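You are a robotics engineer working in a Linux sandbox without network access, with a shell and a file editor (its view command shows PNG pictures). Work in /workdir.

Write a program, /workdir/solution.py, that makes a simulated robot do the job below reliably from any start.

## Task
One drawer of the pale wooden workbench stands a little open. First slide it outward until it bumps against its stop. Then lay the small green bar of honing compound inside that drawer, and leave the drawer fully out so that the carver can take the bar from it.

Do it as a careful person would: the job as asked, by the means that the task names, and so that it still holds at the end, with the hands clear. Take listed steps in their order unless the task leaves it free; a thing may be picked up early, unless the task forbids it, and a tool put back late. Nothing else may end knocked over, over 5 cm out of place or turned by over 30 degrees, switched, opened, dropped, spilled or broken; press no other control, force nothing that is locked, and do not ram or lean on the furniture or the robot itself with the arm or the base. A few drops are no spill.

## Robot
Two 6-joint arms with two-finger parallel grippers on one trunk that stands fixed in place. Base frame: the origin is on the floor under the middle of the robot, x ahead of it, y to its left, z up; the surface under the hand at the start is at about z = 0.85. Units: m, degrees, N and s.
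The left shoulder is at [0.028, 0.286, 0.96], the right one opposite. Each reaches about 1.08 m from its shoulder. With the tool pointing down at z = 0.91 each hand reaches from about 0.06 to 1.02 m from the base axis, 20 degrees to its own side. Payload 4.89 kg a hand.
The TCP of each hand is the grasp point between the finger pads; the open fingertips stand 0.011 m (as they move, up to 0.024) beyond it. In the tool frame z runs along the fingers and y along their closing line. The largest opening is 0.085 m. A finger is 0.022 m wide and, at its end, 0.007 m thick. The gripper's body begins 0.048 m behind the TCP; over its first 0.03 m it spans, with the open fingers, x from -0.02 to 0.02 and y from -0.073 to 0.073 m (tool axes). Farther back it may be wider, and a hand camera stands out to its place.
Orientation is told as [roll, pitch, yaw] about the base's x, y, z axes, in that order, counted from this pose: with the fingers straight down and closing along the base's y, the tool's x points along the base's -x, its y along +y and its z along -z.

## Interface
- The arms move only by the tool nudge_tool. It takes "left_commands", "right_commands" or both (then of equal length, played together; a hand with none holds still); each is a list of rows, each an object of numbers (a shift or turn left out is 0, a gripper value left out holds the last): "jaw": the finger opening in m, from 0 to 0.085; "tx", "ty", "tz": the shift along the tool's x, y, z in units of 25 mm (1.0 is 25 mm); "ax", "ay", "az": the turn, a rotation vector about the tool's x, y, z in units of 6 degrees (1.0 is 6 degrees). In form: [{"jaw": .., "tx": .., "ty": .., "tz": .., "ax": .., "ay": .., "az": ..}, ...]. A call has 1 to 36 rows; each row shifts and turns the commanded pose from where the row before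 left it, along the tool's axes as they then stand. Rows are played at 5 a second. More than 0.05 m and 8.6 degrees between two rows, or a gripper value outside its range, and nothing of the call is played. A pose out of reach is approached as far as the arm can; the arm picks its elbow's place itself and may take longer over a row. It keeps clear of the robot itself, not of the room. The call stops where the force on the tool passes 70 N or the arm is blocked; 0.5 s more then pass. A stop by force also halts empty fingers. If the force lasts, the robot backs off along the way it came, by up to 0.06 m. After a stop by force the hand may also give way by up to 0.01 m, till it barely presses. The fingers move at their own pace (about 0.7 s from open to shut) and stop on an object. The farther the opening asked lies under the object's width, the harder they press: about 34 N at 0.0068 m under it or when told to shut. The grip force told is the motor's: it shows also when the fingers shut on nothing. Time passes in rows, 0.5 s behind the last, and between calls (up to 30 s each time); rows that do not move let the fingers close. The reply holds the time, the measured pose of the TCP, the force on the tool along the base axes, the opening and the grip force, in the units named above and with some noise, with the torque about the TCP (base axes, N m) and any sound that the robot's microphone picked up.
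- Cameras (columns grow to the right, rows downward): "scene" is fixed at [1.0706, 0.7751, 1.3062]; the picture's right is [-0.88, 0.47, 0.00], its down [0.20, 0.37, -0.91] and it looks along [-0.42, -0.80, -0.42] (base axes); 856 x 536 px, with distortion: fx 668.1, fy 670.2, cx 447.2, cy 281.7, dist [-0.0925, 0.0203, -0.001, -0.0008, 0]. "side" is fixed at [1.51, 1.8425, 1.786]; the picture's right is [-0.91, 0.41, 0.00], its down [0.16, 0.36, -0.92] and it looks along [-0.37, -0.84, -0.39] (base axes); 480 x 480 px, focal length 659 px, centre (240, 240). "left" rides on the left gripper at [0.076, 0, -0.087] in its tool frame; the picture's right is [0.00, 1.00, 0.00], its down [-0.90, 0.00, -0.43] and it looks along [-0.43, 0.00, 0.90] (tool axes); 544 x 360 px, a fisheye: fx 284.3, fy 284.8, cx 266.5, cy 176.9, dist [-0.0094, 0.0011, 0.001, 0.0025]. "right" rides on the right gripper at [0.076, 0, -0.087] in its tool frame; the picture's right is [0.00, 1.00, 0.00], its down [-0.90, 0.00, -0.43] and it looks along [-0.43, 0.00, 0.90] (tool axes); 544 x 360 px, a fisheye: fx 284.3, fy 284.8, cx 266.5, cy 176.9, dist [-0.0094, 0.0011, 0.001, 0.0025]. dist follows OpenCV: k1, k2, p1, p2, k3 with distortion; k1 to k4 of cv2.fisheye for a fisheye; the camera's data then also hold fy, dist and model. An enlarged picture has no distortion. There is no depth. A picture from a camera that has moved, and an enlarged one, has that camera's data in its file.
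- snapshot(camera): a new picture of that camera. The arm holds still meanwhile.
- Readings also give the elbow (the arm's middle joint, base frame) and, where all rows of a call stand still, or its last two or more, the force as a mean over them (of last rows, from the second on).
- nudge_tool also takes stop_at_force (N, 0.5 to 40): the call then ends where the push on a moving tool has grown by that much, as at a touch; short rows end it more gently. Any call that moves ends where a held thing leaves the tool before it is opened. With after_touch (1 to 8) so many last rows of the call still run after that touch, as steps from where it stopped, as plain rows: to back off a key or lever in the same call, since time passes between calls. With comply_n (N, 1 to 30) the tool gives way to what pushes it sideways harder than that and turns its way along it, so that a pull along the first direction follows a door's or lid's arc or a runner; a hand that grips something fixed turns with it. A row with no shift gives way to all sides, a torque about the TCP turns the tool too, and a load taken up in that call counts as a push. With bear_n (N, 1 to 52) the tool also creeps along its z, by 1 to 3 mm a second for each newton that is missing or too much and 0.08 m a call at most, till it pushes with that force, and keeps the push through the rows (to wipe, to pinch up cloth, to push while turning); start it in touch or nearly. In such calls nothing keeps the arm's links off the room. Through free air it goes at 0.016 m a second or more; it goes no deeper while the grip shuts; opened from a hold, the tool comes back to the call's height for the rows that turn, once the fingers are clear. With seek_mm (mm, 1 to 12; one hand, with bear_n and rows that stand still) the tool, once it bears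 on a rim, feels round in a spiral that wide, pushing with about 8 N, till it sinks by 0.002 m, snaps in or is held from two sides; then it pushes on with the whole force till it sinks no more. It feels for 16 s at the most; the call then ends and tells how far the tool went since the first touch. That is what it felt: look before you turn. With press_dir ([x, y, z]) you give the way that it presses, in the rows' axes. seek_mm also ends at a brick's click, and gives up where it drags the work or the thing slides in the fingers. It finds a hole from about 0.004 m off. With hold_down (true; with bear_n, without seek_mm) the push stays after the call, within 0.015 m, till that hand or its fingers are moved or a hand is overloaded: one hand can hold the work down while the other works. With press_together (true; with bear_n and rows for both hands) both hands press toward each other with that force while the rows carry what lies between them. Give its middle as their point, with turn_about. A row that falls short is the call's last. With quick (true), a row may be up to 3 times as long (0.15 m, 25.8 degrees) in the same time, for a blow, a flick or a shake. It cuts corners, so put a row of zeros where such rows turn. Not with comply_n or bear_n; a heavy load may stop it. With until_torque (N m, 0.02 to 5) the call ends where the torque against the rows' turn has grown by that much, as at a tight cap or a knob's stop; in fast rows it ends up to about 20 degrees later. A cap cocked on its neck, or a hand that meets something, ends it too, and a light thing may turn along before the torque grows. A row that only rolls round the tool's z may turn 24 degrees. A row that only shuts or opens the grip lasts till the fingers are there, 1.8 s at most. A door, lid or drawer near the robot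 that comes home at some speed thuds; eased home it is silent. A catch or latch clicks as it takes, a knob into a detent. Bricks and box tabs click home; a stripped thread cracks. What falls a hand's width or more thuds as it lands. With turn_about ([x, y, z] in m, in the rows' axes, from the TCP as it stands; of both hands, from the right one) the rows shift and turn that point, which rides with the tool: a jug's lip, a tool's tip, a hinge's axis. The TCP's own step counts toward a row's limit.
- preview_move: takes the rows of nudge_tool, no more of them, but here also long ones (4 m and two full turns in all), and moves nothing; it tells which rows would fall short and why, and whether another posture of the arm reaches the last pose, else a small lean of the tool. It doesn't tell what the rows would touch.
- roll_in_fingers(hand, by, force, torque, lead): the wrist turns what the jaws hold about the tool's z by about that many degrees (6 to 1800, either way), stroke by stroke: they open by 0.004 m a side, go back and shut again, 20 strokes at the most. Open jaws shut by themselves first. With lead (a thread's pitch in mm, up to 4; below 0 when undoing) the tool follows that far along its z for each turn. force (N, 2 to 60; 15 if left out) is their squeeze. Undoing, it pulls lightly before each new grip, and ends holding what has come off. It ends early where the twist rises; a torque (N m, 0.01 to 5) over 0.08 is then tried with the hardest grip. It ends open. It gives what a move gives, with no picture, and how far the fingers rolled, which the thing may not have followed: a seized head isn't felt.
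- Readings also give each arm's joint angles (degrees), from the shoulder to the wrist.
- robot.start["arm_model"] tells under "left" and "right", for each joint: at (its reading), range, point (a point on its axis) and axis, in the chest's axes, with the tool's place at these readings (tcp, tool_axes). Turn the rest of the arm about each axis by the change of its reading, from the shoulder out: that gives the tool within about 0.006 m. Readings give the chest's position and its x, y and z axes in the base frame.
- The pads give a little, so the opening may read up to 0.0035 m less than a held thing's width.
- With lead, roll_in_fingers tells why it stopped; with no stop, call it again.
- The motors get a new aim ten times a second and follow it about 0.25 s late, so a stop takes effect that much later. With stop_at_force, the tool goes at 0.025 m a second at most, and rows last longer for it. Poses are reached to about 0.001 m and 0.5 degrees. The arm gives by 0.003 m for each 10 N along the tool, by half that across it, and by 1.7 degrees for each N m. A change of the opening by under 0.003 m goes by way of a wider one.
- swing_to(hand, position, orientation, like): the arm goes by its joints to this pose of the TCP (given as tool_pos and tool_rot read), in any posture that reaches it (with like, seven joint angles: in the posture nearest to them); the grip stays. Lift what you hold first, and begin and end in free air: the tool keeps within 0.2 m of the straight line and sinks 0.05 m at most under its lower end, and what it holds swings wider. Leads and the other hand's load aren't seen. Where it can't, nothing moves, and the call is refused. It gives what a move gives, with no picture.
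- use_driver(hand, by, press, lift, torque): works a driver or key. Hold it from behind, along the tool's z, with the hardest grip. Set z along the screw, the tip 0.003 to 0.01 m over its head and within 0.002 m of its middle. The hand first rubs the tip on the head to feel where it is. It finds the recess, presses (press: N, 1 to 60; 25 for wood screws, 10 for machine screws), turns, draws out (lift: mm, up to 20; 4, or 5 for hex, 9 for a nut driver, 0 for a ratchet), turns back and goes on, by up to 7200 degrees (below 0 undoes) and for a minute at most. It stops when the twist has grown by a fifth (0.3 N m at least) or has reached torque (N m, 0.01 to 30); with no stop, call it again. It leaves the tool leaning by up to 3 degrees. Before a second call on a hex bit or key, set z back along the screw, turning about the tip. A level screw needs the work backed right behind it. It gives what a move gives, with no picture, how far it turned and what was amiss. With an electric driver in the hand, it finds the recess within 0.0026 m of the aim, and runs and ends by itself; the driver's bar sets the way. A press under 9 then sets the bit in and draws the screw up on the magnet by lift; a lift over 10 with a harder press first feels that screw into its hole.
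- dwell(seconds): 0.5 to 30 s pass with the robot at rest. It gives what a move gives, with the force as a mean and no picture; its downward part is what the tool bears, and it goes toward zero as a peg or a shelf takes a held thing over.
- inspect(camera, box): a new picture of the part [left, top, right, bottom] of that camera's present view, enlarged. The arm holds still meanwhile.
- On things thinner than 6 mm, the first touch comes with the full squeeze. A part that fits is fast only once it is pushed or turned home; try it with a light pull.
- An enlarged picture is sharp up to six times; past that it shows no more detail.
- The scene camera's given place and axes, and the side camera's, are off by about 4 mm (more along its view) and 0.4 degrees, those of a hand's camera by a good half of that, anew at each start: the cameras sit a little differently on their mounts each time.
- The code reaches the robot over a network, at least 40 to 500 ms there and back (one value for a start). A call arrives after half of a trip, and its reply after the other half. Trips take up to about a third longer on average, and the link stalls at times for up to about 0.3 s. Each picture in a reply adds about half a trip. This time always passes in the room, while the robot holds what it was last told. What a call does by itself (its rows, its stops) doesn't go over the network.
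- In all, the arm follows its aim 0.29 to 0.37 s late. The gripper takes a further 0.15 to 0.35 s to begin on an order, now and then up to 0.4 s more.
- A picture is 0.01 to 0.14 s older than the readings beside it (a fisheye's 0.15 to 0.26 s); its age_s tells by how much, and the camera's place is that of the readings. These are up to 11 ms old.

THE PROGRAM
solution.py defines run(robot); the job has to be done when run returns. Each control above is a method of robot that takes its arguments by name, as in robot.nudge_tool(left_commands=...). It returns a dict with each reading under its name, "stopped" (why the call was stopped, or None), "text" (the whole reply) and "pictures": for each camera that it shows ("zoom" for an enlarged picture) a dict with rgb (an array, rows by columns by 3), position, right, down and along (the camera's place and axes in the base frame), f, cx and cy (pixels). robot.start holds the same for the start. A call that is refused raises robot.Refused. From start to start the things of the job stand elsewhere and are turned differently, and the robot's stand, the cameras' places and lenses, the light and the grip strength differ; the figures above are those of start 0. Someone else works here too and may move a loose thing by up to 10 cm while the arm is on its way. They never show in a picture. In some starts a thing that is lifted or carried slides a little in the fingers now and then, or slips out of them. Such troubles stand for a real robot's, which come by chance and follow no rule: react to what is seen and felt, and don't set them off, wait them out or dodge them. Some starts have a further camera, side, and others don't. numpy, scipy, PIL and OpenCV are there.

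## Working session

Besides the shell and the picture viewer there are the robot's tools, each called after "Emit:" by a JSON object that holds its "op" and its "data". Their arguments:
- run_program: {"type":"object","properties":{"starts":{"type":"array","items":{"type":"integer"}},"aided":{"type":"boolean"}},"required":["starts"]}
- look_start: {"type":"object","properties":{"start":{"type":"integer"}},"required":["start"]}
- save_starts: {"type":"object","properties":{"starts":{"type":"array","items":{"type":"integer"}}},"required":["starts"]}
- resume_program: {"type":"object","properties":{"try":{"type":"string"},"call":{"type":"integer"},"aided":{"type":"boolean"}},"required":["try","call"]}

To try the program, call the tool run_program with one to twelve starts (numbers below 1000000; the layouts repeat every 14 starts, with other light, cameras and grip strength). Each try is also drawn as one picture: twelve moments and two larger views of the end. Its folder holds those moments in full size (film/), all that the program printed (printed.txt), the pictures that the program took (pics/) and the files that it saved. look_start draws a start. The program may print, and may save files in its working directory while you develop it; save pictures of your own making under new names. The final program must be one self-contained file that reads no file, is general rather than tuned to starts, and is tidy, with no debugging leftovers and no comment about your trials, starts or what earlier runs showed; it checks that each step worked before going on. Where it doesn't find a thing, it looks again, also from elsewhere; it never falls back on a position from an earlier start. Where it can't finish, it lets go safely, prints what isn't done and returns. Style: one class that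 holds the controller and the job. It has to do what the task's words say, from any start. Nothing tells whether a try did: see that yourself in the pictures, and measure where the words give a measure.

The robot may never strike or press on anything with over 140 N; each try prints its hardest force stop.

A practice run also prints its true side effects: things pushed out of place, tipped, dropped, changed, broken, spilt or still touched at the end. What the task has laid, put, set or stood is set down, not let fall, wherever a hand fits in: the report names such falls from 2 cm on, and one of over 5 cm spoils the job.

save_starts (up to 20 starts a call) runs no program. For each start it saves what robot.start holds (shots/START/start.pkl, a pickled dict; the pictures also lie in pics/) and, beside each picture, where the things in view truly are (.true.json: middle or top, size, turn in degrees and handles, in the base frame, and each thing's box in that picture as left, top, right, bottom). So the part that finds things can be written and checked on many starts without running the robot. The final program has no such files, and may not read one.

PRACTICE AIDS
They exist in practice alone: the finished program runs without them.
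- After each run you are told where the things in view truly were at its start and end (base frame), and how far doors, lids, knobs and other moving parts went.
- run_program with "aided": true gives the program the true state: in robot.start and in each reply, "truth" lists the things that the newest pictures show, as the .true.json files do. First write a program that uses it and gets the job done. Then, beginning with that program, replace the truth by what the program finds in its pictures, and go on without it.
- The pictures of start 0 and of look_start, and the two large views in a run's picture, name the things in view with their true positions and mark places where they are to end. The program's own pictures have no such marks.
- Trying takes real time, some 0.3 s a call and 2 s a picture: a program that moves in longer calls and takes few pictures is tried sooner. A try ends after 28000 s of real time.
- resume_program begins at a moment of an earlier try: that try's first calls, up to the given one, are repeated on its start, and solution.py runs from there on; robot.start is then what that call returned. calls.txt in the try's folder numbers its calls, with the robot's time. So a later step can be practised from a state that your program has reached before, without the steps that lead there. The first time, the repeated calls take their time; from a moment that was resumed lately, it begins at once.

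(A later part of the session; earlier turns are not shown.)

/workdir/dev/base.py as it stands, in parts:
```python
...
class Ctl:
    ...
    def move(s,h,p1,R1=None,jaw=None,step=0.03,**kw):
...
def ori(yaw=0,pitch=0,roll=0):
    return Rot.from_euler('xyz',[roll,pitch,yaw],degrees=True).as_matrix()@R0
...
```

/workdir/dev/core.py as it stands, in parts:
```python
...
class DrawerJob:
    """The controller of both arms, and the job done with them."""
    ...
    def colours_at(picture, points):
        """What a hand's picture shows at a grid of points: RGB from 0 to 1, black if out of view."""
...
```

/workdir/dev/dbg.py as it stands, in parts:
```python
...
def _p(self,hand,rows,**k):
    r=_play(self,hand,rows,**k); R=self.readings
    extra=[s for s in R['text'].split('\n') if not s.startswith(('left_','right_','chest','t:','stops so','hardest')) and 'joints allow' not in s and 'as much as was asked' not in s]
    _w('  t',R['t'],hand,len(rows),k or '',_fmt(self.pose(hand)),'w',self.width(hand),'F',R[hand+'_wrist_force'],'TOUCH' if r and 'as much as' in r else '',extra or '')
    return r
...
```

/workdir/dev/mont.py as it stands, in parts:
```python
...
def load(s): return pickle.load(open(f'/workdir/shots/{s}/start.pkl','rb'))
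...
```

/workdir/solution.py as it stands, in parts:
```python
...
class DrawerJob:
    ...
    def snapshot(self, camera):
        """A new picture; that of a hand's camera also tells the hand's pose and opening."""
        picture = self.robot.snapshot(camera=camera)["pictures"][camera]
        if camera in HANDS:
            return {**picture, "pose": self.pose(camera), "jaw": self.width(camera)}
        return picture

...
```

Emit:
{"op": "run_program", "data": {"starts": [1,2,3,7,11,12,13]}}

```text
start 1: the program ran to its end; ended at 126 s after 51 calls; force stops 0; side effects: none; picture: runs/006_start1/film.png
truly, at the start (base frame, m): right side bench drawer middle [0.677, -0.238, 0.711], slid to 0.12 (shut 0.0, open 0.385); honing compound bar middle [0.962, -0.401, 0.861], turned 94.0 degrees; right side bench drawer inside top [0.677, -0.292, 0.691], turned 180.0 degrees; tape measure middle [0.677, -0.292, 0.724], turned 180.0 degrees
truly, at the end (base frame, m): right side bench drawer middle [0.678, 0.027, 0.711], slid to 0.385 (shut 0.0, open 0.385); honing compound bar middle [0.519, 0.036, 0.702], turned 180.0 degrees; right side bench drawer inside top [0.677, -0.027, 0.691], turned 180.0 degrees
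truly, parts that move: right side bench drawer slides from 0 (shut) to 385 (open) mm: 120 at the start, 120 to 385 on the way, 385 at the end
The drawer is at its stop, 0.329 m out from the bench's edge.
Done: the drawer is fully out and the bar lies in it.

start 2: the program ran to its end; ended at 130 s after 51 calls; force stops 0; side effects: none; picture: runs/006_start2/film.png
truly, at the start (base frame, m): right side bench drawer middle [0.777, -0.188, 0.711], slid to 0.12 (shut 0.0, open 0.385); honing compound bar middle [1.019, -0.39, 0.861], turned -166.0 degrees; right side bench drawer inside top [0.777, -0.242, 0.691], turned 180.0 degrees
truly, at the end (base frame, m): right side bench drawer middle [0.778, 0.077, 0.711], slid to 0.385 (shut 0.0, open 0.385); honing compound bar middle [0.622, 0.086, 0.702], turned 180.0 degrees; right side bench drawer inside top [0.778, 0.023, 0.691], turned 180.0 degrees
truly, parts that move: right side bench drawer slides from 0 (shut) to 385 (open) mm: 120 at the start, 120 to 385 on the way, 385 at the end
The drawer is at its stop, 0.329 m out from the bench's edge.
Done: the drawer is fully out and the bar lies in it.

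start 3: the program ran to its end; ended at 116 s after 48 calls; force stops 0; side effects: none; picture: runs/006_start3/film.png
truly, at the start (base frame, m): right side bench drawer middle [0.647, 0.382, 0.711], slid to 0.12 (shut 0.0, open 0.385); honing compound bar middle [0.896, 0.345, 0.861], turned 132.0 degrees; right side bench drawer inside top [0.685, 0.344, 0.691], turned -135.0 degrees; tape measure middle [0.685, 0.344, 0.724], turned -135.0 degrees
truly, at the end (base frame, m): right side bench drawer middle [0.539, 0.49, 0.711], slid to 0.2724 (shut 0.0, open 0.385); honing compound bar middle [0.61, 0.628, 0.702], turned 90.0 degrees; right side bench drawer inside top [0.578, 0.451, 0.691], turned -135.0 degrees; tape measure middle [0.577, 0.451, 0.724], turned -135.0 degrees
truly, parts that move: right side bench drawer slides from 0 (shut) to 385 (open) mm: 120 at the start, 120 to 272.6 on the way, 272.4 at the end
The drawer is at its stop, 0.215 m out from the bench's edge.
Done: the drawer is fully out and the bar lies in it.

start 7: the program ran to its end; ended at 148 s after 67 calls; force stops 0; side effects: none; picture: runs/006_start7/film.png
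truly, at the start (base frame, m): right side bench drawer middle [0.727, -0.138, 0.711], slid to 0.12 (shut 0.0, open 0.385); honing compound bar middle [1.032, -0.167, 0.861], turned -13.0 degrees
truly, at the end (base frame, m): right side bench drawer middle [0.728, 0.127, 0.711], slid to 0.385 (shut 0.0, open 0.385); honing compound bar middle [0.546, 0.138, 0.702], turned 0.0 degrees; right side bench drawer inside top [0.728, 0.073, 0.691], turned 180.0 degrees
truly, parts that move: right side bench drawer slides from 0 (shut) to 385 (open) mm: 120 at the start, 120 to 385 on the way, 385 at the end
The drawer is at its stop, 0.328 m out from the bench's edge.
Done: the drawer is fully out and the bar lies in it.

start 11: the program ran to its end; ended at 135 s after 47 calls; force stops 0; side effects: none; picture: runs/006_start11/film.png
truly, at the start (base frame, m): right side bench drawer middle [0.727, -0.188, 0.711], slid to 0.12 (shut 0.0, open 0.385); honing compound bar middle [1.032, -0.387, 0.861], turned -38.0 degrees; right side bench drawer inside top [0.727, -0.242, 0.691], turned 180.0 degrees; hand brush middle [0.85, -0.53, 0.889], turned -2.0 degrees; tape measure middle [0.727, -0.242, 0.724], turned 180.0 degrees
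truly, at the end (base frame, m): right side bench drawer middle [0.728, 0.077, 0.711], slid to 0.385 (shut 0.0, open 0.385); honing compound bar middle [0.57, 0.088, 0.702], turned 0.0 degrees; right side bench drawer inside top [0.728, 0.023, 0.691], turned 180.0 degrees
truly, parts that move: right side bench drawer slides from 0 (shut) to 385 (open) mm: 120 at the start, 120 to 385 on the way, 385 at the end
The drawer is at its stop, 0.326 m out from the bench's edge.
Done: the drawer is fully out and the bar lies in it.

start 12: the program ran to its end; ended at 128 s after 51 calls; force stops 0; side effects: none; picture: runs/006_start12/film.png
truly, at the start (base frame, m): right side bench drawer middle [0.728, -0.237, 0.711], slid to 0.12 (shut 0.0, open 0.385); honing compound bar middle [0.966, -0.374, 0.861], turned -70.0 degrees
truly, at the end (base frame, m): right side bench drawer middle [0.728, 0.028, 0.711], slid to 0.385 (shut 0.0, open 0.385); honing compound bar middle [0.576, 0.039, 0.702], turned 0.0 degrees; right side bench drawer inside top [0.728, -0.027, 0.691], turned -180.0 degrees
truly, parts that move: right side bench drawer slides from 0 (shut) to 385 (open) mm: 120 at the start, 120 to 385 on the way, 385 at the end
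The drawer is at its stop, 0.330 m out from the bench's edge.
Done: the drawer is fully out and the bar lies in it.

start 13: the program ran to its end; ended at 168 s after 68 calls; force stops 0; side effects: none; picture: runs/006_start13/film.png
truly, at the start (base frame, m): right side bench drawer middle [0.778, -0.187, 0.711], slid to 0.12 (shut 0.0, open 0.385); honing compound bar middle [1.069, -0.135, 0.861], turned -154.0 degrees; right side bench drawer inside top [0.778, -0.242, 0.691], turned -180.0 degrees
truly, at the end (base frame, m): right side bench drawer middle [0.778, 0.078, 0.711], slid to 0.385 (shut 0.0, open 0.385); honing compound bar middle [0.601, 0.087, 0.702], turned 180.0 degrees; right side bench drawer inside top [0.778, 0.023, 0.691], turned -180.0 degrees
truly, parts that move: right side bench drawer slides from 0 (shut) to 385 (open) mm: 120 at the start, 120 to 385 on the way, 385 at the end
The drawer is at its stop, 0.330 m out from the bench's edge.
Done: the drawer is fully out and the bar lies in it.
```

```bash
cd /workdir; cut -c1-260 runs/006_start3/log.txt | grep -v '^snap' | sed -n '9,24p'
```

```text
examine_edge ([-0.7122, 0.702, 0.0], [[0.301, 0.2767, 0.8], [0.6693, 0.6504, 0.8]]) -> True cpu 0.8
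hook_place () -> (left, 0.7274) cpu 0.0
  t 20.4 left 8  [0.528, 0.4996, 0.9569, -0.1, -9.7, -45.0] w 0.0855 F [0.3, 0.5, 0.3]  
  t 23.2 left 3  [0.5281, 0.4994, 0.9569, -0.1, -9.6, -45.0] w 0.0001 F [-0.3, -0.2, 0.1]  
  t 25.2 left 5  [0.5296, 0.5, 0.8501, 0.2, -10.2, -44.8] w 0.0001 F [0.5, 0.4, -1.2]  
  t 28.7 left 15 {'stop_at_force': 3.0} [0.529, 0.5006, 0.8214, 0.2, -10.2, -44.7] w 0.0001 F [-0.2, 0.3, 0.2] TOUCH 
  t 30.1 left 2  [0.5286, 0.5005, 0.8309, 0.2, -10.2, -44.7] w 0.0001 F [0.0, 0.2, 0.2]  
  t 31.8 left 3  [0.5507, 0.4782, 0.8295, -0.2, -9.7, -44.6] w 0.0001 F [-0.4, -0.2, 0.7]  
  t 34.9 left 10 {'stop_at_force': 4.0} [0.5512, 0.4777, 0.801, 0.0, -10.0, -45.1] w 0.0001 F [0.4, 0.1, 0.0]  
  t 42.9 left 34 {'stop_at_force': 16.0} [0.4364, 0.593, 0.8018, 0.0, -10.0, -45.1] w 0.0001 F [0.0, -1.2, 0.3] TOUCH 
  t 44.4 left 34 {'stop_at_force': 16.0} [0.4364, 0.593, 0.802, 0.0, -10.5, -45.2] w 0.0001 F [0.4, -0.3, -0.1] TOUCH 
  t 46.1 left 3  [0.4455, 0.5846, 0.8016, 0.0, -10.5, -45.2] w 0.0001 F [-0.2, 0.5, 0.7]  
  t 48.2 left 5  [0.4444, 0.5834, 0.9004, -0.1, -10.1, -45.1] w 0.0001 F [0.3, 0.5, -0.3]  
  t 50.2 left 5  [0.4443, 0.5842, 0.9999, -0.1, -10.2, -45.1] w 0.0001 F [-0.3, -0.4, -0.3]  
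  t 52.5 left 6  [0.5337, 0.4948, 1.0349, 0.0, 6.0, -45.1] w 0.0001 F [0.2, 0.2, -0.3]  
front_in (pic, 0.4000) -> ([-0.7094, 0.7048, 0.0], [[0.1671, 0.3595, 0.7958], [0.6695, 0.8652, 0.7958]]) cpu 0.4
```

View /workdir/runs/006_start3/film.png

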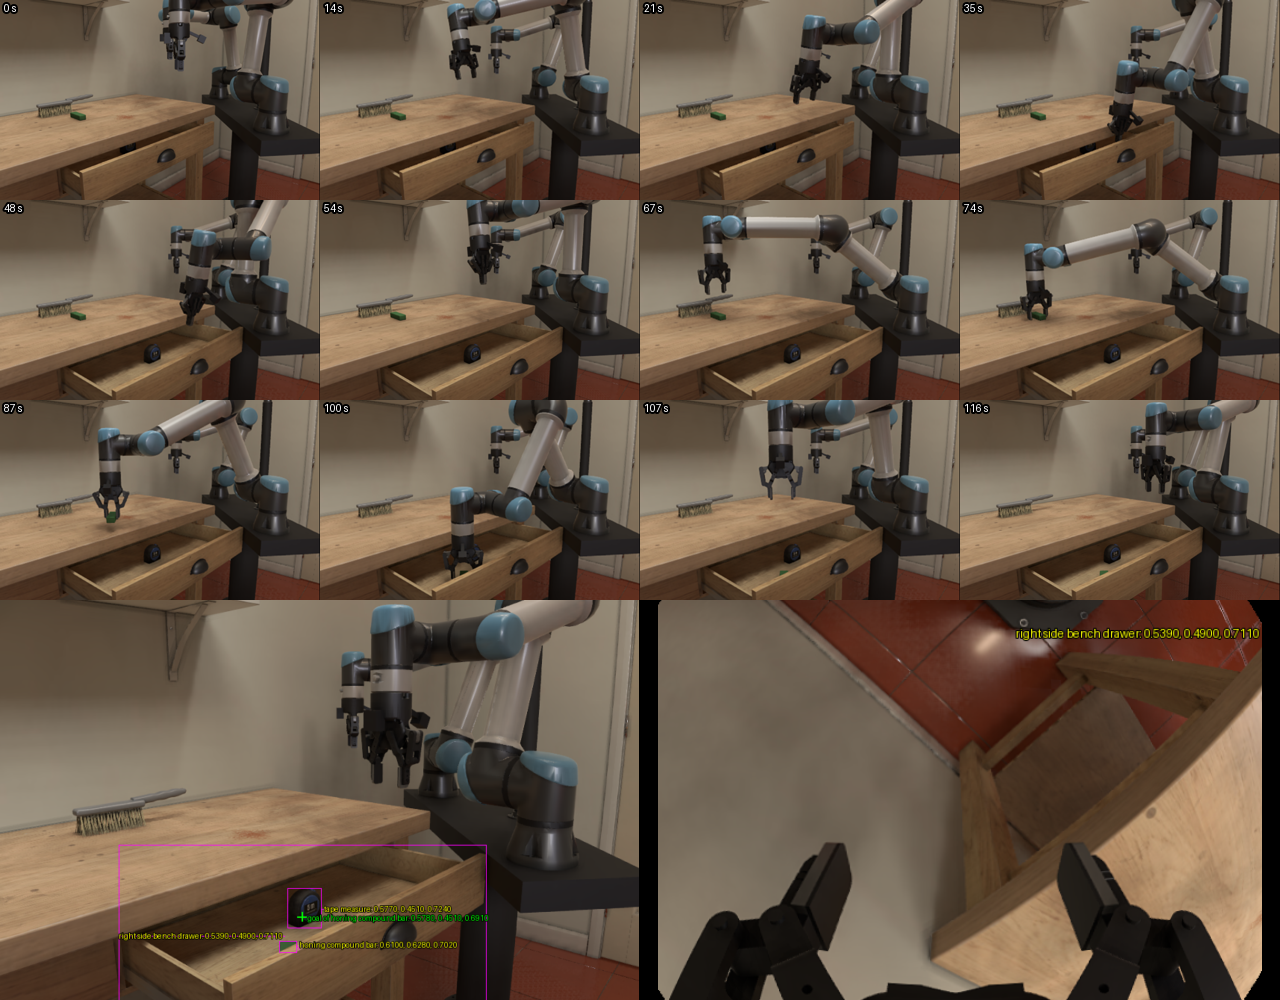

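```bash
cd /workdir/dev; ls ../runs/006_start3/*.pkl | xargs -n1 basename | tr '\n' ' '; python3 - <<'E'
import pickle,glob,cv2,numpy as np
from core import *
fs=sorted(glob.glob('../runs/006_start3/s*_left.pkl'))
p,k=pickle.load(open(fs[-1],'rb'))
a=cv2.resize(p['rgb'],None,fx=1.5,fy=1.5)
xs=np.arange(0.0,0.45,0.45/540); ys=np.arange(0.65,0.2,-0.45/540)
X=np.stack(np.broadcast_arrays(xs[None,:540],ys[:540,None],0.796),-1)
b=(DrawerJob.colours_at(p,X)**0.6*255).astype(np.uint8)
for x in (0.1,0.15,0.2): cv2.line(b,(int(x/0.45*540),0),(int(x/0.45*540),30),(0,255,0)); cv2.putText(b,str(x),(int(x/0.45*540),45),0,0.4,(0,255,0))
cv2.imwrite('a.png',np.hstack([a,b])[:,:,::-1])
E
```

```text
s01_left.pkl s02_right.pkl s03_left.pkl s04_left.pkl s05_left.pkl s06_scene.pkl s07_left.pkl s08_left.pkl s09_left.pkl s10_left.pkl 
```

View /workdir/dev/a.png

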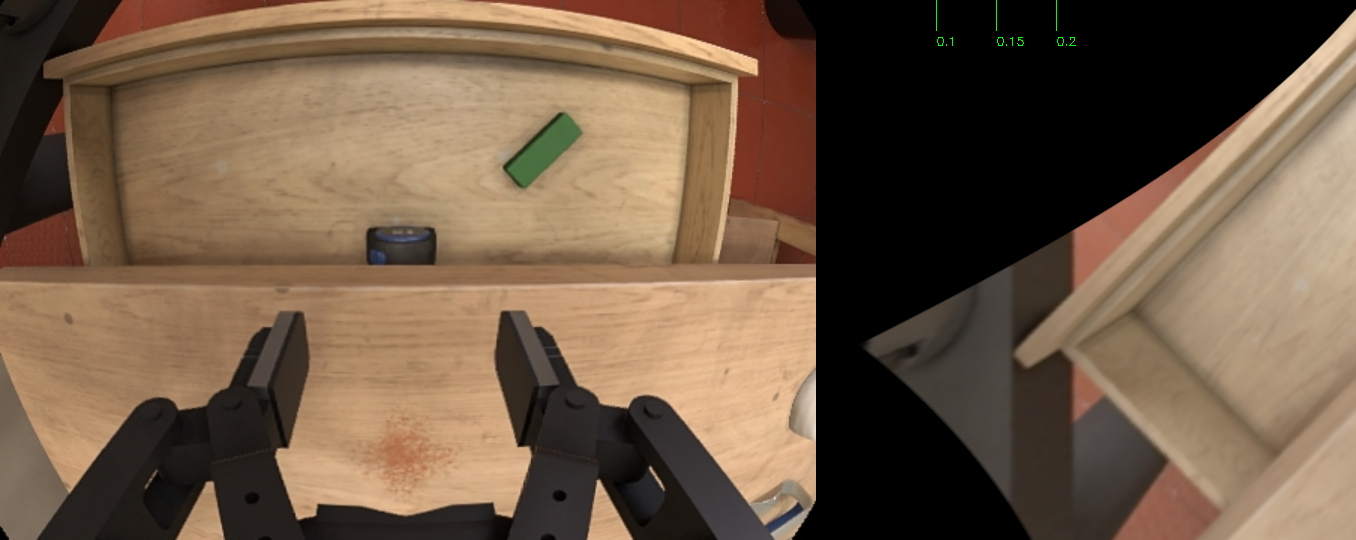

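```bash
cd /workdir/dev; sed -i "s/,'stops so','hardest'))/,'stops so'))/" dbg.py; cat core.py dbg.py > ../solution.py
cat > ev.py <<'E'
import sys,glob,re
for d in sorted(glob.glob(f'/workdir/runs/{sys.argv[1]}_*'),key=lambda x:int(x.split('start')[-1])):
    L=open(d+'/log.txt').read().split('\n'); print('==',d.split('/')[-1])
    seen=set()
    for l in L:
        m=re.search(r"\[['\"].*",l)
        if m:
            k=m.group(0)
            if k not in seen: print('    ',l[:22],k[:260]); seen.add(k)
        if l.startswith('plan_grip'): print('    grip',re.sub(r'(\.\d\d\d)\d',r'\1',l[16:])[:150])
        if l.startswith('STEP') and 'False' in l: print('    ',l)
E
```

```text
(no output)
```

Emit:
{"op": "run_program", "data": {"starts": [17,4,5,6,8,9,10]}}

```text
start 17: the program ran to its end; ended at 107 s after 46 calls; force stops 0; side effects: none; picture: runs/007_start17/film.png
truly, at the start (base frame, m): right side bench drawer middle [0.647, 0.382, 0.711], slid to 0.12 (shut 0.0, open 0.385); honing compound bar middle [0.896, 0.345, 0.861], turned 132.0 degrees; right side bench drawer inside top [0.685, 0.344, 0.691], turned -135.0 degrees
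truly, at the end (base frame, m): right side bench drawer middle [0.539, 0.49, 0.711], slid to 0.2723 (shut 0.0, open 0.385); honing compound bar middle [0.605, 0.625, 0.702], turned 90.0 degrees; right side bench drawer inside top [0.578, 0.451, 0.691], turned -135.0 degrees; tape measure middle [0.577, 0.451, 0.724], turned -135.0 degrees
truly, parts that move: right side bench drawer slides from 0 (shut) to 385 (open) mm: 120 at the start, 120 to 272.6 on the way, 272.3 at the end
The drawer is at its stop, 0.216 m out from the bench's edge.
Done: the drawer is fully out and the bar lies in it.

start 4: the program ran to its end; ended at 127 s after 51 calls; force stops 0; side effects: none; picture: runs/007_start4/film.png
truly, at the start (base frame, m): right side bench drawer middle [0.777, -0.188, 0.711], slid to 0.12 (shut 0.0, open 0.385); honing compound bar middle [0.921, -0.173, 0.861], turned 20.0 degrees; right side bench drawer inside top [0.777, -0.242, 0.691], turned 180.0 degrees
truly, at the end (base frame, m): right side bench drawer middle [0.778, 0.077, 0.711], slid to 0.385 (shut 0.0, open 0.385); honing compound bar middle [0.592, 0.092, 0.702], turned 0.0 degrees; right side bench drawer inside top [0.778, 0.023, 0.691], turned 180.0 degrees
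truly, parts that move: right side bench drawer slides from 0 (shut) to 385 (open) mm: 120 at the start, 120 to 385 on the way, 385 at the end
The drawer is at its stop, 0.326 m out from the bench's edge.
Done: the drawer is fully out and the bar lies in it.

start 5: the program ran to its end; ended at 131 s after 51 calls; force stops 0; side effects: none; picture: runs/007_start5/film.png
truly, at the start (base frame, m): right side bench drawer middle [0.677, -0.188, 0.711], slid to 0.12 (shut 0.0, open 0.385); honing compound bar middle [0.911, -0.343, 0.861], turned 109.0 degrees; right side bench drawer inside top [0.677, -0.242, 0.691], turned 180.0 degrees; tape measure middle [0.677, -0.242, 0.724], turned 180.0 degrees; hand brush middle [0.8, -0.53, 0.889], turned -2.0 degrees
truly, at the end (base frame, m): right side bench drawer middle [0.678, 0.077, 0.711], slid to 0.385 (shut 0.0, open 0.385); honing compound bar middle [0.503, 0.092, 0.702], turned 180.0 degrees; right side bench drawer inside top [0.678, 0.023, 0.691], turned 180.0 degrees
truly, parts that move: right side bench drawer slides from 0 (shut) to 385 (open) mm: 120 at the start, 120 to 385 on the way, 385 at the end
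The drawer is at its stop, 0.328 m out from the bench's edge.
Done: the drawer is fully out and the bar lies in it.

start 6: the program ran to its end; ended at 130 s after 53 calls; force stops 0; side effects: none; picture: runs/007_start6/film.png
truly, at the start (base frame, m): right side bench drawer middle [0.777, -0.188, 0.711], slid to 0.12 (shut 0.0, open 0.385); honing compound bar middle [0.957, -0.269, 0.861], turned -49.0 degrees; right side bench drawer inside top [0.777, -0.242, 0.691], turned 180.0 degrees
truly, at the end (base frame, m): right side bench drawer middle [0.778, 0.077, 0.711], slid to 0.385 (shut 0.0, open 0.385); honing compound bar middle [0.596, 0.087, 0.702], turned 0.0 degrees; right side bench drawer inside top [0.778, 0.023, 0.691], turned 180.0 degrees
truly, parts that move: right side bench drawer slides from 0 (shut) to 385 (open) mm: 120 at the start, 120 to 385 on the way, 385 at the end
The drawer is at its stop, 0.328 m out from the bench's edge.
Done: the drawer is fully out and the bar lies in it.

start 8: the program ran to its end; ended at 132 s after 51 calls; force stops 0; side effects: none; picture: runs/007_start8/film.png
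truly, at the start (base frame, m): right side bench drawer middle [0.677, -0.188, 0.711], slid to 0.12 (shut 0.0, open 0.385); honing compound bar middle [0.839, -0.383, 0.861], turned -55.0 degrees; tape measure middle [0.677, -0.242, 0.724], turned 180.0 degrees; hand brush middle [0.8, -0.53, 0.889], turned -2.0 degrees
truly, at the end (base frame, m): right side bench drawer middle [0.678, 0.077, 0.711], slid to 0.385 (shut 0.0, open 0.385); honing compound bar middle [0.502, 0.086, 0.702], turned 0.0 degrees; right side bench drawer inside top [0.678, 0.023, 0.691], turned 180.0 degrees
truly, parts that move: right side bench drawer slides from 0 (shut) to 385 (open) mm: 120 at the start, 120 to 385 on the way, 385 at the end
The drawer is at its stop, 0.329 m out from the bench's edge.
Done: the drawer is fully out and the bar lies in it.

start 9: the program ran to its end; ended at 125 s after 49 calls; force stops 0; side effects: none; picture: runs/007_start9/film.png
truly, at the start (base frame, m): right side bench drawer middle [0.677, -0.188, 0.711], slid to 0.12 (shut 0.0, open 0.385); honing compound bar middle [0.931, -0.172, 0.861], turned 155.0 degrees; right side bench drawer inside top [0.677, -0.242, 0.691], turned 180.0 degrees; tape measure middle [0.677, -0.242, 0.724], turned 180.0 degrees
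truly, at the end (base frame, m): right side bench drawer middle [0.678, 0.077, 0.711], slid to 0.385 (shut 0.0, open 0.385); honing compound bar middle [0.501, 0.089, 0.702], turned 180.0 degrees; right side bench drawer inside top [0.678, 0.023, 0.691], turned 180.0 degrees
truly, parts that move: right side bench drawer slides from 0 (shut) to 385 (open) mm: 120 at the start, 120 to 385 on the way, 385 at the end
The drawer is at its stop, 0.330 m out from the bench's edge.
Done: the drawer is fully out and the bar lies in it.

start 10: the program ran to its end; ended at 125 s after 49 calls; force stops 0; side effects: none; picture: runs/007_start10/film.png
truly, at the start (base frame, m): right side bench drawer middle [0.677, -0.238, 0.711], slid to 0.12 (shut 0.0, open 0.385); honing compound bar middle [0.937, -0.328, 0.861], turned -96.0 degrees; right side bench drawer inside top [0.677, -0.292, 0.691], turned 180.0 degrees; tape measure middle [0.677, -0.292, 0.724], turned 180.0 degrees; hand brush middle [0.8, -0.58, 0.889], turned -2.0 degrees
truly, at the end (base frame, m): right side bench drawer middle [0.678, 0.027, 0.711], slid to 0.385 (shut 0.0, open 0.385); honing compound bar middle [0.49, 0.036, 0.702], turned -179.0 degrees; right side bench drawer inside top [0.677, -0.027, 0.691], turned 180.0 degrees
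truly, parts that move: right side bench drawer slides from 0 (shut) to 385 (open) mm: 120 at the start, 120 to 385 on the way, 385 at the end
The drawer is at its stop, 0.327 m out from the bench's edge.
Done: the drawer is fully out and the bar lies in it.
```

```bash
cd /workdir; python3 dev/ev.py 007; python3 dev/ev.py 006
```

```text
== 007_start4
    grip :[0.913, -0.186, 0.85], heading:206.728, misfit:0.003}) -> (right, [0.913, -0.186, 0.867, 0.0, 0.0, 26.728], 0.064) cpu 0.1
    grip :[0.921, -0.174, 0.85], heading:199.765, misfit:0.001}) -> (right, [0.921, -0.174, 0.867, 0.0, 0.0, 19.765], 0.064) cpu 0.1
== 007_start5
    grip :[0.921, -0.377, 0.85], heading:-71.404, misfit:0.005}) -> (right, [0.921, -0.377, 0.867, 0.0, 0.0, -71.404], 0.064) cpu 0.1
    grip :[0.908, -0.339, 0.85], heading:109.286, misfit:0.001}) -> (right, [0.908, -0.339, 0.867, 0.0, 0.0, -70.713], 0.064) cpu 0.1
    grip :[0.908, -0.340, 0.85], heading:109.327, misfit:0.001}) -> (right, [0.908, -0.340, 0.867, 0.0, 0.0, -70.672], 0.064) cpu 0.1
== 007_start6
    grip :[0.966, -0.317, 0.85], heading:127.404, misfit:0.002}) -> (right, [0.965, -0.316, 0.869, 0.0, -10.0, -52.596], 0.064) cpu 0.1
    grip :[0.953, -0.270, 0.85], heading:-49.487, misfit:0.001}) -> (right, [0.953, -0.269, 0.868, 0.0, -5.0, -49.487], 0.064) cpu 0.1
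    grip :[0.953, -0.269, 0.85], heading:130.334, misfit:0.002}) -> (right, [0.952, -0.268, 0.868, 0.0, -5.0, -49.665], 0.064) cpu 0.1
== 007_start8
    grip :[0.857, -0.353, 0.85], heading:98.765, misfit:0.003}) -> (right, [0.857, -0.353, 0.867, 0.0, 0.0, -81.234], 0.064) cpu 0.1
    grip :[0.841, -0.384, 0.85], heading:-55.116, misfit:0.002}) -> (right, [0.841, -0.384, 0.867, 0.0, 0.0, -55.116], 0.064) cpu 0.1
    grip :[0.841, -0.384, 0.85], heading:-55.020, misfit:0.001}) -> (right, [0.841, -0.384, 0.867, 0.0, 0.0, -55.020], 0.064) cpu 0.1
== 007_start9
    grip :[0.937, -0.176, 0.85], heading:151.044, misfit:0.003}) -> (right, [0.937, -0.176, 0.868, 0.0, -5.0, -28.955], 0.064) cpu 0.1
    grip :[0.931, -0.170, 0.85], heading:154.582, misfit:0.002}) -> (right, [0.930, -0.169, 0.868, 0.0, -5.0, -25.417], 0.064) cpu 0.1
== 007_start10
    grip :[0.928, -0.336, 0.85], heading:77.129, misfit:0.002}) -> (right, [0.928, -0.336, 0.867, 0.0, 0.0, 77.129], 0.064) cpu 0.1
    grip :[0.940, -0.326, 0.85], heading:84.643, misfit:0.000}) -> (right, [0.940, -0.326, 0.867, 0.0, 0.0, 84.643], 0.064) cpu 0.1
== 007_start17
    grip :[0.902, 0.338, 0.85], heading:131.385, misfit:0.002}) -> (left, [0.902, 0.338, 0.867, 0.0, 0.0, -48.614], 0.064) cpu 0.1
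    grip :[0.896, 0.345, 0.85], heading:131.838, misfit:0.000}) -> (left, [0.896, 0.345, 0.867, 0.0, 0.0, -48.161], 0.064) cpu 0.1
== 006_start1
    grip :[0.959, -0.395, 0.85], heading:88.450, misfit:0.002}) -> (right, [0.958, -0.395, 0.870, 5.0, 0.0, -91.549], 0.064) cpu 0.1
    grip :[0.958, -0.400, 0.85], heading:93.452, misfit:0.001}) -> (right, [0.957, -0.400, 0.870, 5.0, 0.0, -86.547], 0.064) cpu 0.1
== 006_start2
    grip :[1.013, -0.401, 0.85], heading:20.734, misfit:0.001}) -> (right, [1.009, -0.402, 0.870, 0.0, -25.0, 20.734], 0.064) cpu 0.1
    grip :[1.021, -0.392, 0.85], heading:13.365, misfit:0.002}) -> (right, [1.018, -0.392, 0.869, 0.0, -15.0, 13.365], 0.064) cpu 0.1
== 006_start3
    grip :[0.883, 0.375, 0.85], heading:124.951, misfit:0.002}) -> (left, [0.883, 0.375, 0.867, 0.0, 0.0, -55.048], 0.064) cpu 0.1
    grip :[0.897, 0.345, 0.85], heading:-48.036, misfit:0.001}) -> (left, [0.897, 0.345, 0.867, 0.0, 0.0, -48.036], 0.064) cpu 0.1
    grip :[0.897, 0.345, 0.85], heading:-48.059, misfit:0.001}) -> (left, [0.897, 0.345, 0.867, 0.0, 0.0, -48.059], 0.064) cpu 0.1
== 006_start7
    grip :[1.024, -0.176, 0.85], heading:-6.378, misfit:0.001}) -> (right, [1.020, -0.176, 0.870, 0.0, -25.0, -6.378], 0.064) cpu 0.1
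    grip :[1.030, -0.166, 0.85], heading:-13.228, misfit:0.002}) -> (right, [1.026, -0.165, 0.870, 0.0, -30.0, -13.228], 0.064) cpu 0.1
    grip :[0.836, -0.198, 0.85], heading:175.743, misfit:0.002}) -> (right, [0.836, -0.198, 0.867, 0.0, 0.0, -4.256], 0.064) cpu 0.1
    grip :[0.844, -0.186, 0.85], heading:-13.715, misfit:0.001}) -> (right, [0.844, -0.186, 0.867, 0.0, 0.0, -13.715], 0.064) cpu 0.1
== 006_start11
    grip :[1.031, -0.388, 0.85], heading:134.947, misfit:0.001}) -> (right, [1.028, -0.385, 0.870, 0.0, -25.0, -45.052], 0.064) cpu 0.1
    grip :[1.028, -0.389, 0.85], heading:-38.342, misfit:0.002}) -> (right, [1.025, -0.387, 0.870, 0.0, -20.0, -38.342], 0.064) cpu 0.1
== 006_start12
    grip :[0.969, -0.376, 0.85], heading:108.239, misfit:0.003}) -> (right, [0.968, -0.376, 0.870, 5.0, 0.0, -71.760], 0.064) cpu 0.2
    grip :[0.967, -0.373, 0.85], heading:109.086, misfit:0.001}) -> (right, [0.967, -0.371, 0.869, 0.0, -10.0, -70.913], 0.064) cpu 0.1
== 006_start13
    grip :[1.072, -0.112, 0.85], heading:31.121, misfit:0.003}) -> (right, [1.066, -0.115, 0.870, 0.0, -45.0, 31.121], 0.064) cpu 0.1
    grip :[1.070, -0.132, 0.85], heading:205.913, misfit:0.002}) -> (right, [1.064, -0.135, 0.870, 0.0, -40.0, 25.913], 0.064) cpu 0.1
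    grip :[0.854, -0.188, 0.85], heading:214.167, misfit:0.003}) -> (right, [0.854, -0.188, 0.867, 0.0, 0.0, 34.167], 0.064) cpu 0.1
    grip :[0.846, -0.212, 0.85], heading:26.342, misfit:0.001}) -> (right, [0.846, -0.212, 0.867, 0.0, 0.0, 26.342], 0.064) cpu 0.1
```

```bash
cd /workdir; tail -2 runs/007_start17/calls.txt; cat > dev/x3.py <<'E'


def run(robot):
    import pickle
    j=DrawerJob(robot)
    j.robot=robot
    j.move('left',np.array([0.40,0.33,1.0,0,20,0.]))
    pickle.dump(j.snapshot('left'),open('c0.pkl','wb'))
    j.move('left',np.array([0.31,0.33,0.93,0,30,0.]))
    p=robot.inspect(camera='left',box=[150,0,400,200])['pictures']['zoom']; pickle.dump(p,open('c1.pkl','wb'))
E
cat > dev/x3.py <<'E'


def run(robot):
    import pickle
    c=Ctl(robot)
    c.move('left',[0.40,0.36,1.0],ori(0,25))
    c.move('left',[0.30,0.36,0.93],ori(0,35))
    p=robot.inspect(camera='left',box=[170,0,370,160])['pictures']['zoom']; cv2.imwrite('corner.png',p['rgb'][:,:,::-1])
E
cat dev/base.py dev/x3.py > solution.py
```

```text
45 101.9 s snapshot
46 107.2 s nudge_tool
```

Emit:
{"op": "resume_program", "data": {"try": "runs/007_start17", "call": 46}}

```text
start 17: the program ran to its end; ended at 109 s after 3 calls; force stops 0; side effects: none; picture: runs/008_start17/film.png
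truly, at the start (base frame, m): right side bench drawer middle [0.647, 0.382, 0.711], slid to 0.12 (shut 0.0, open 0.385); honing compound bar middle [0.896, 0.345, 0.861], turned 132.0 degrees; right side bench drawer inside top [0.685, 0.344, 0.691], turned -135.0 degrees
truly, at the end (base frame, m): right side bench drawer middle [0.539, 0.49, 0.711], slid to 0.2723 (shut 0.0, open 0.385); honing compound bar middle [0.605, 0.625, 0.702], turned 90.0 degrees; right side bench drawer inside top [0.578, 0.451, 0.691], turned -135.0 degrees; tape measure middle [0.577, 0.451, 0.724], turned -135.0 degrees
truly, parts that move: right side bench drawer slides from 0 (shut) to 385 (open) mm: 120 at the start, 120 to 272.6 on the way, 272.3 at the end
move left [0.4  0.36 1.  ] -> [0.4004, 0.3595, 0.9994] [-0.1, 24.9, -0.2] F [-0.1, -1.0, 0.0] w 0.06 None t 106.3
move left [0.3  0.36 0.93] -> [0.3001, 0.3609, 0.9302] [0.0, 34.9, 0.0] F [-0.3, 0.1, 0.1] w 0.06 None t 108.2
```

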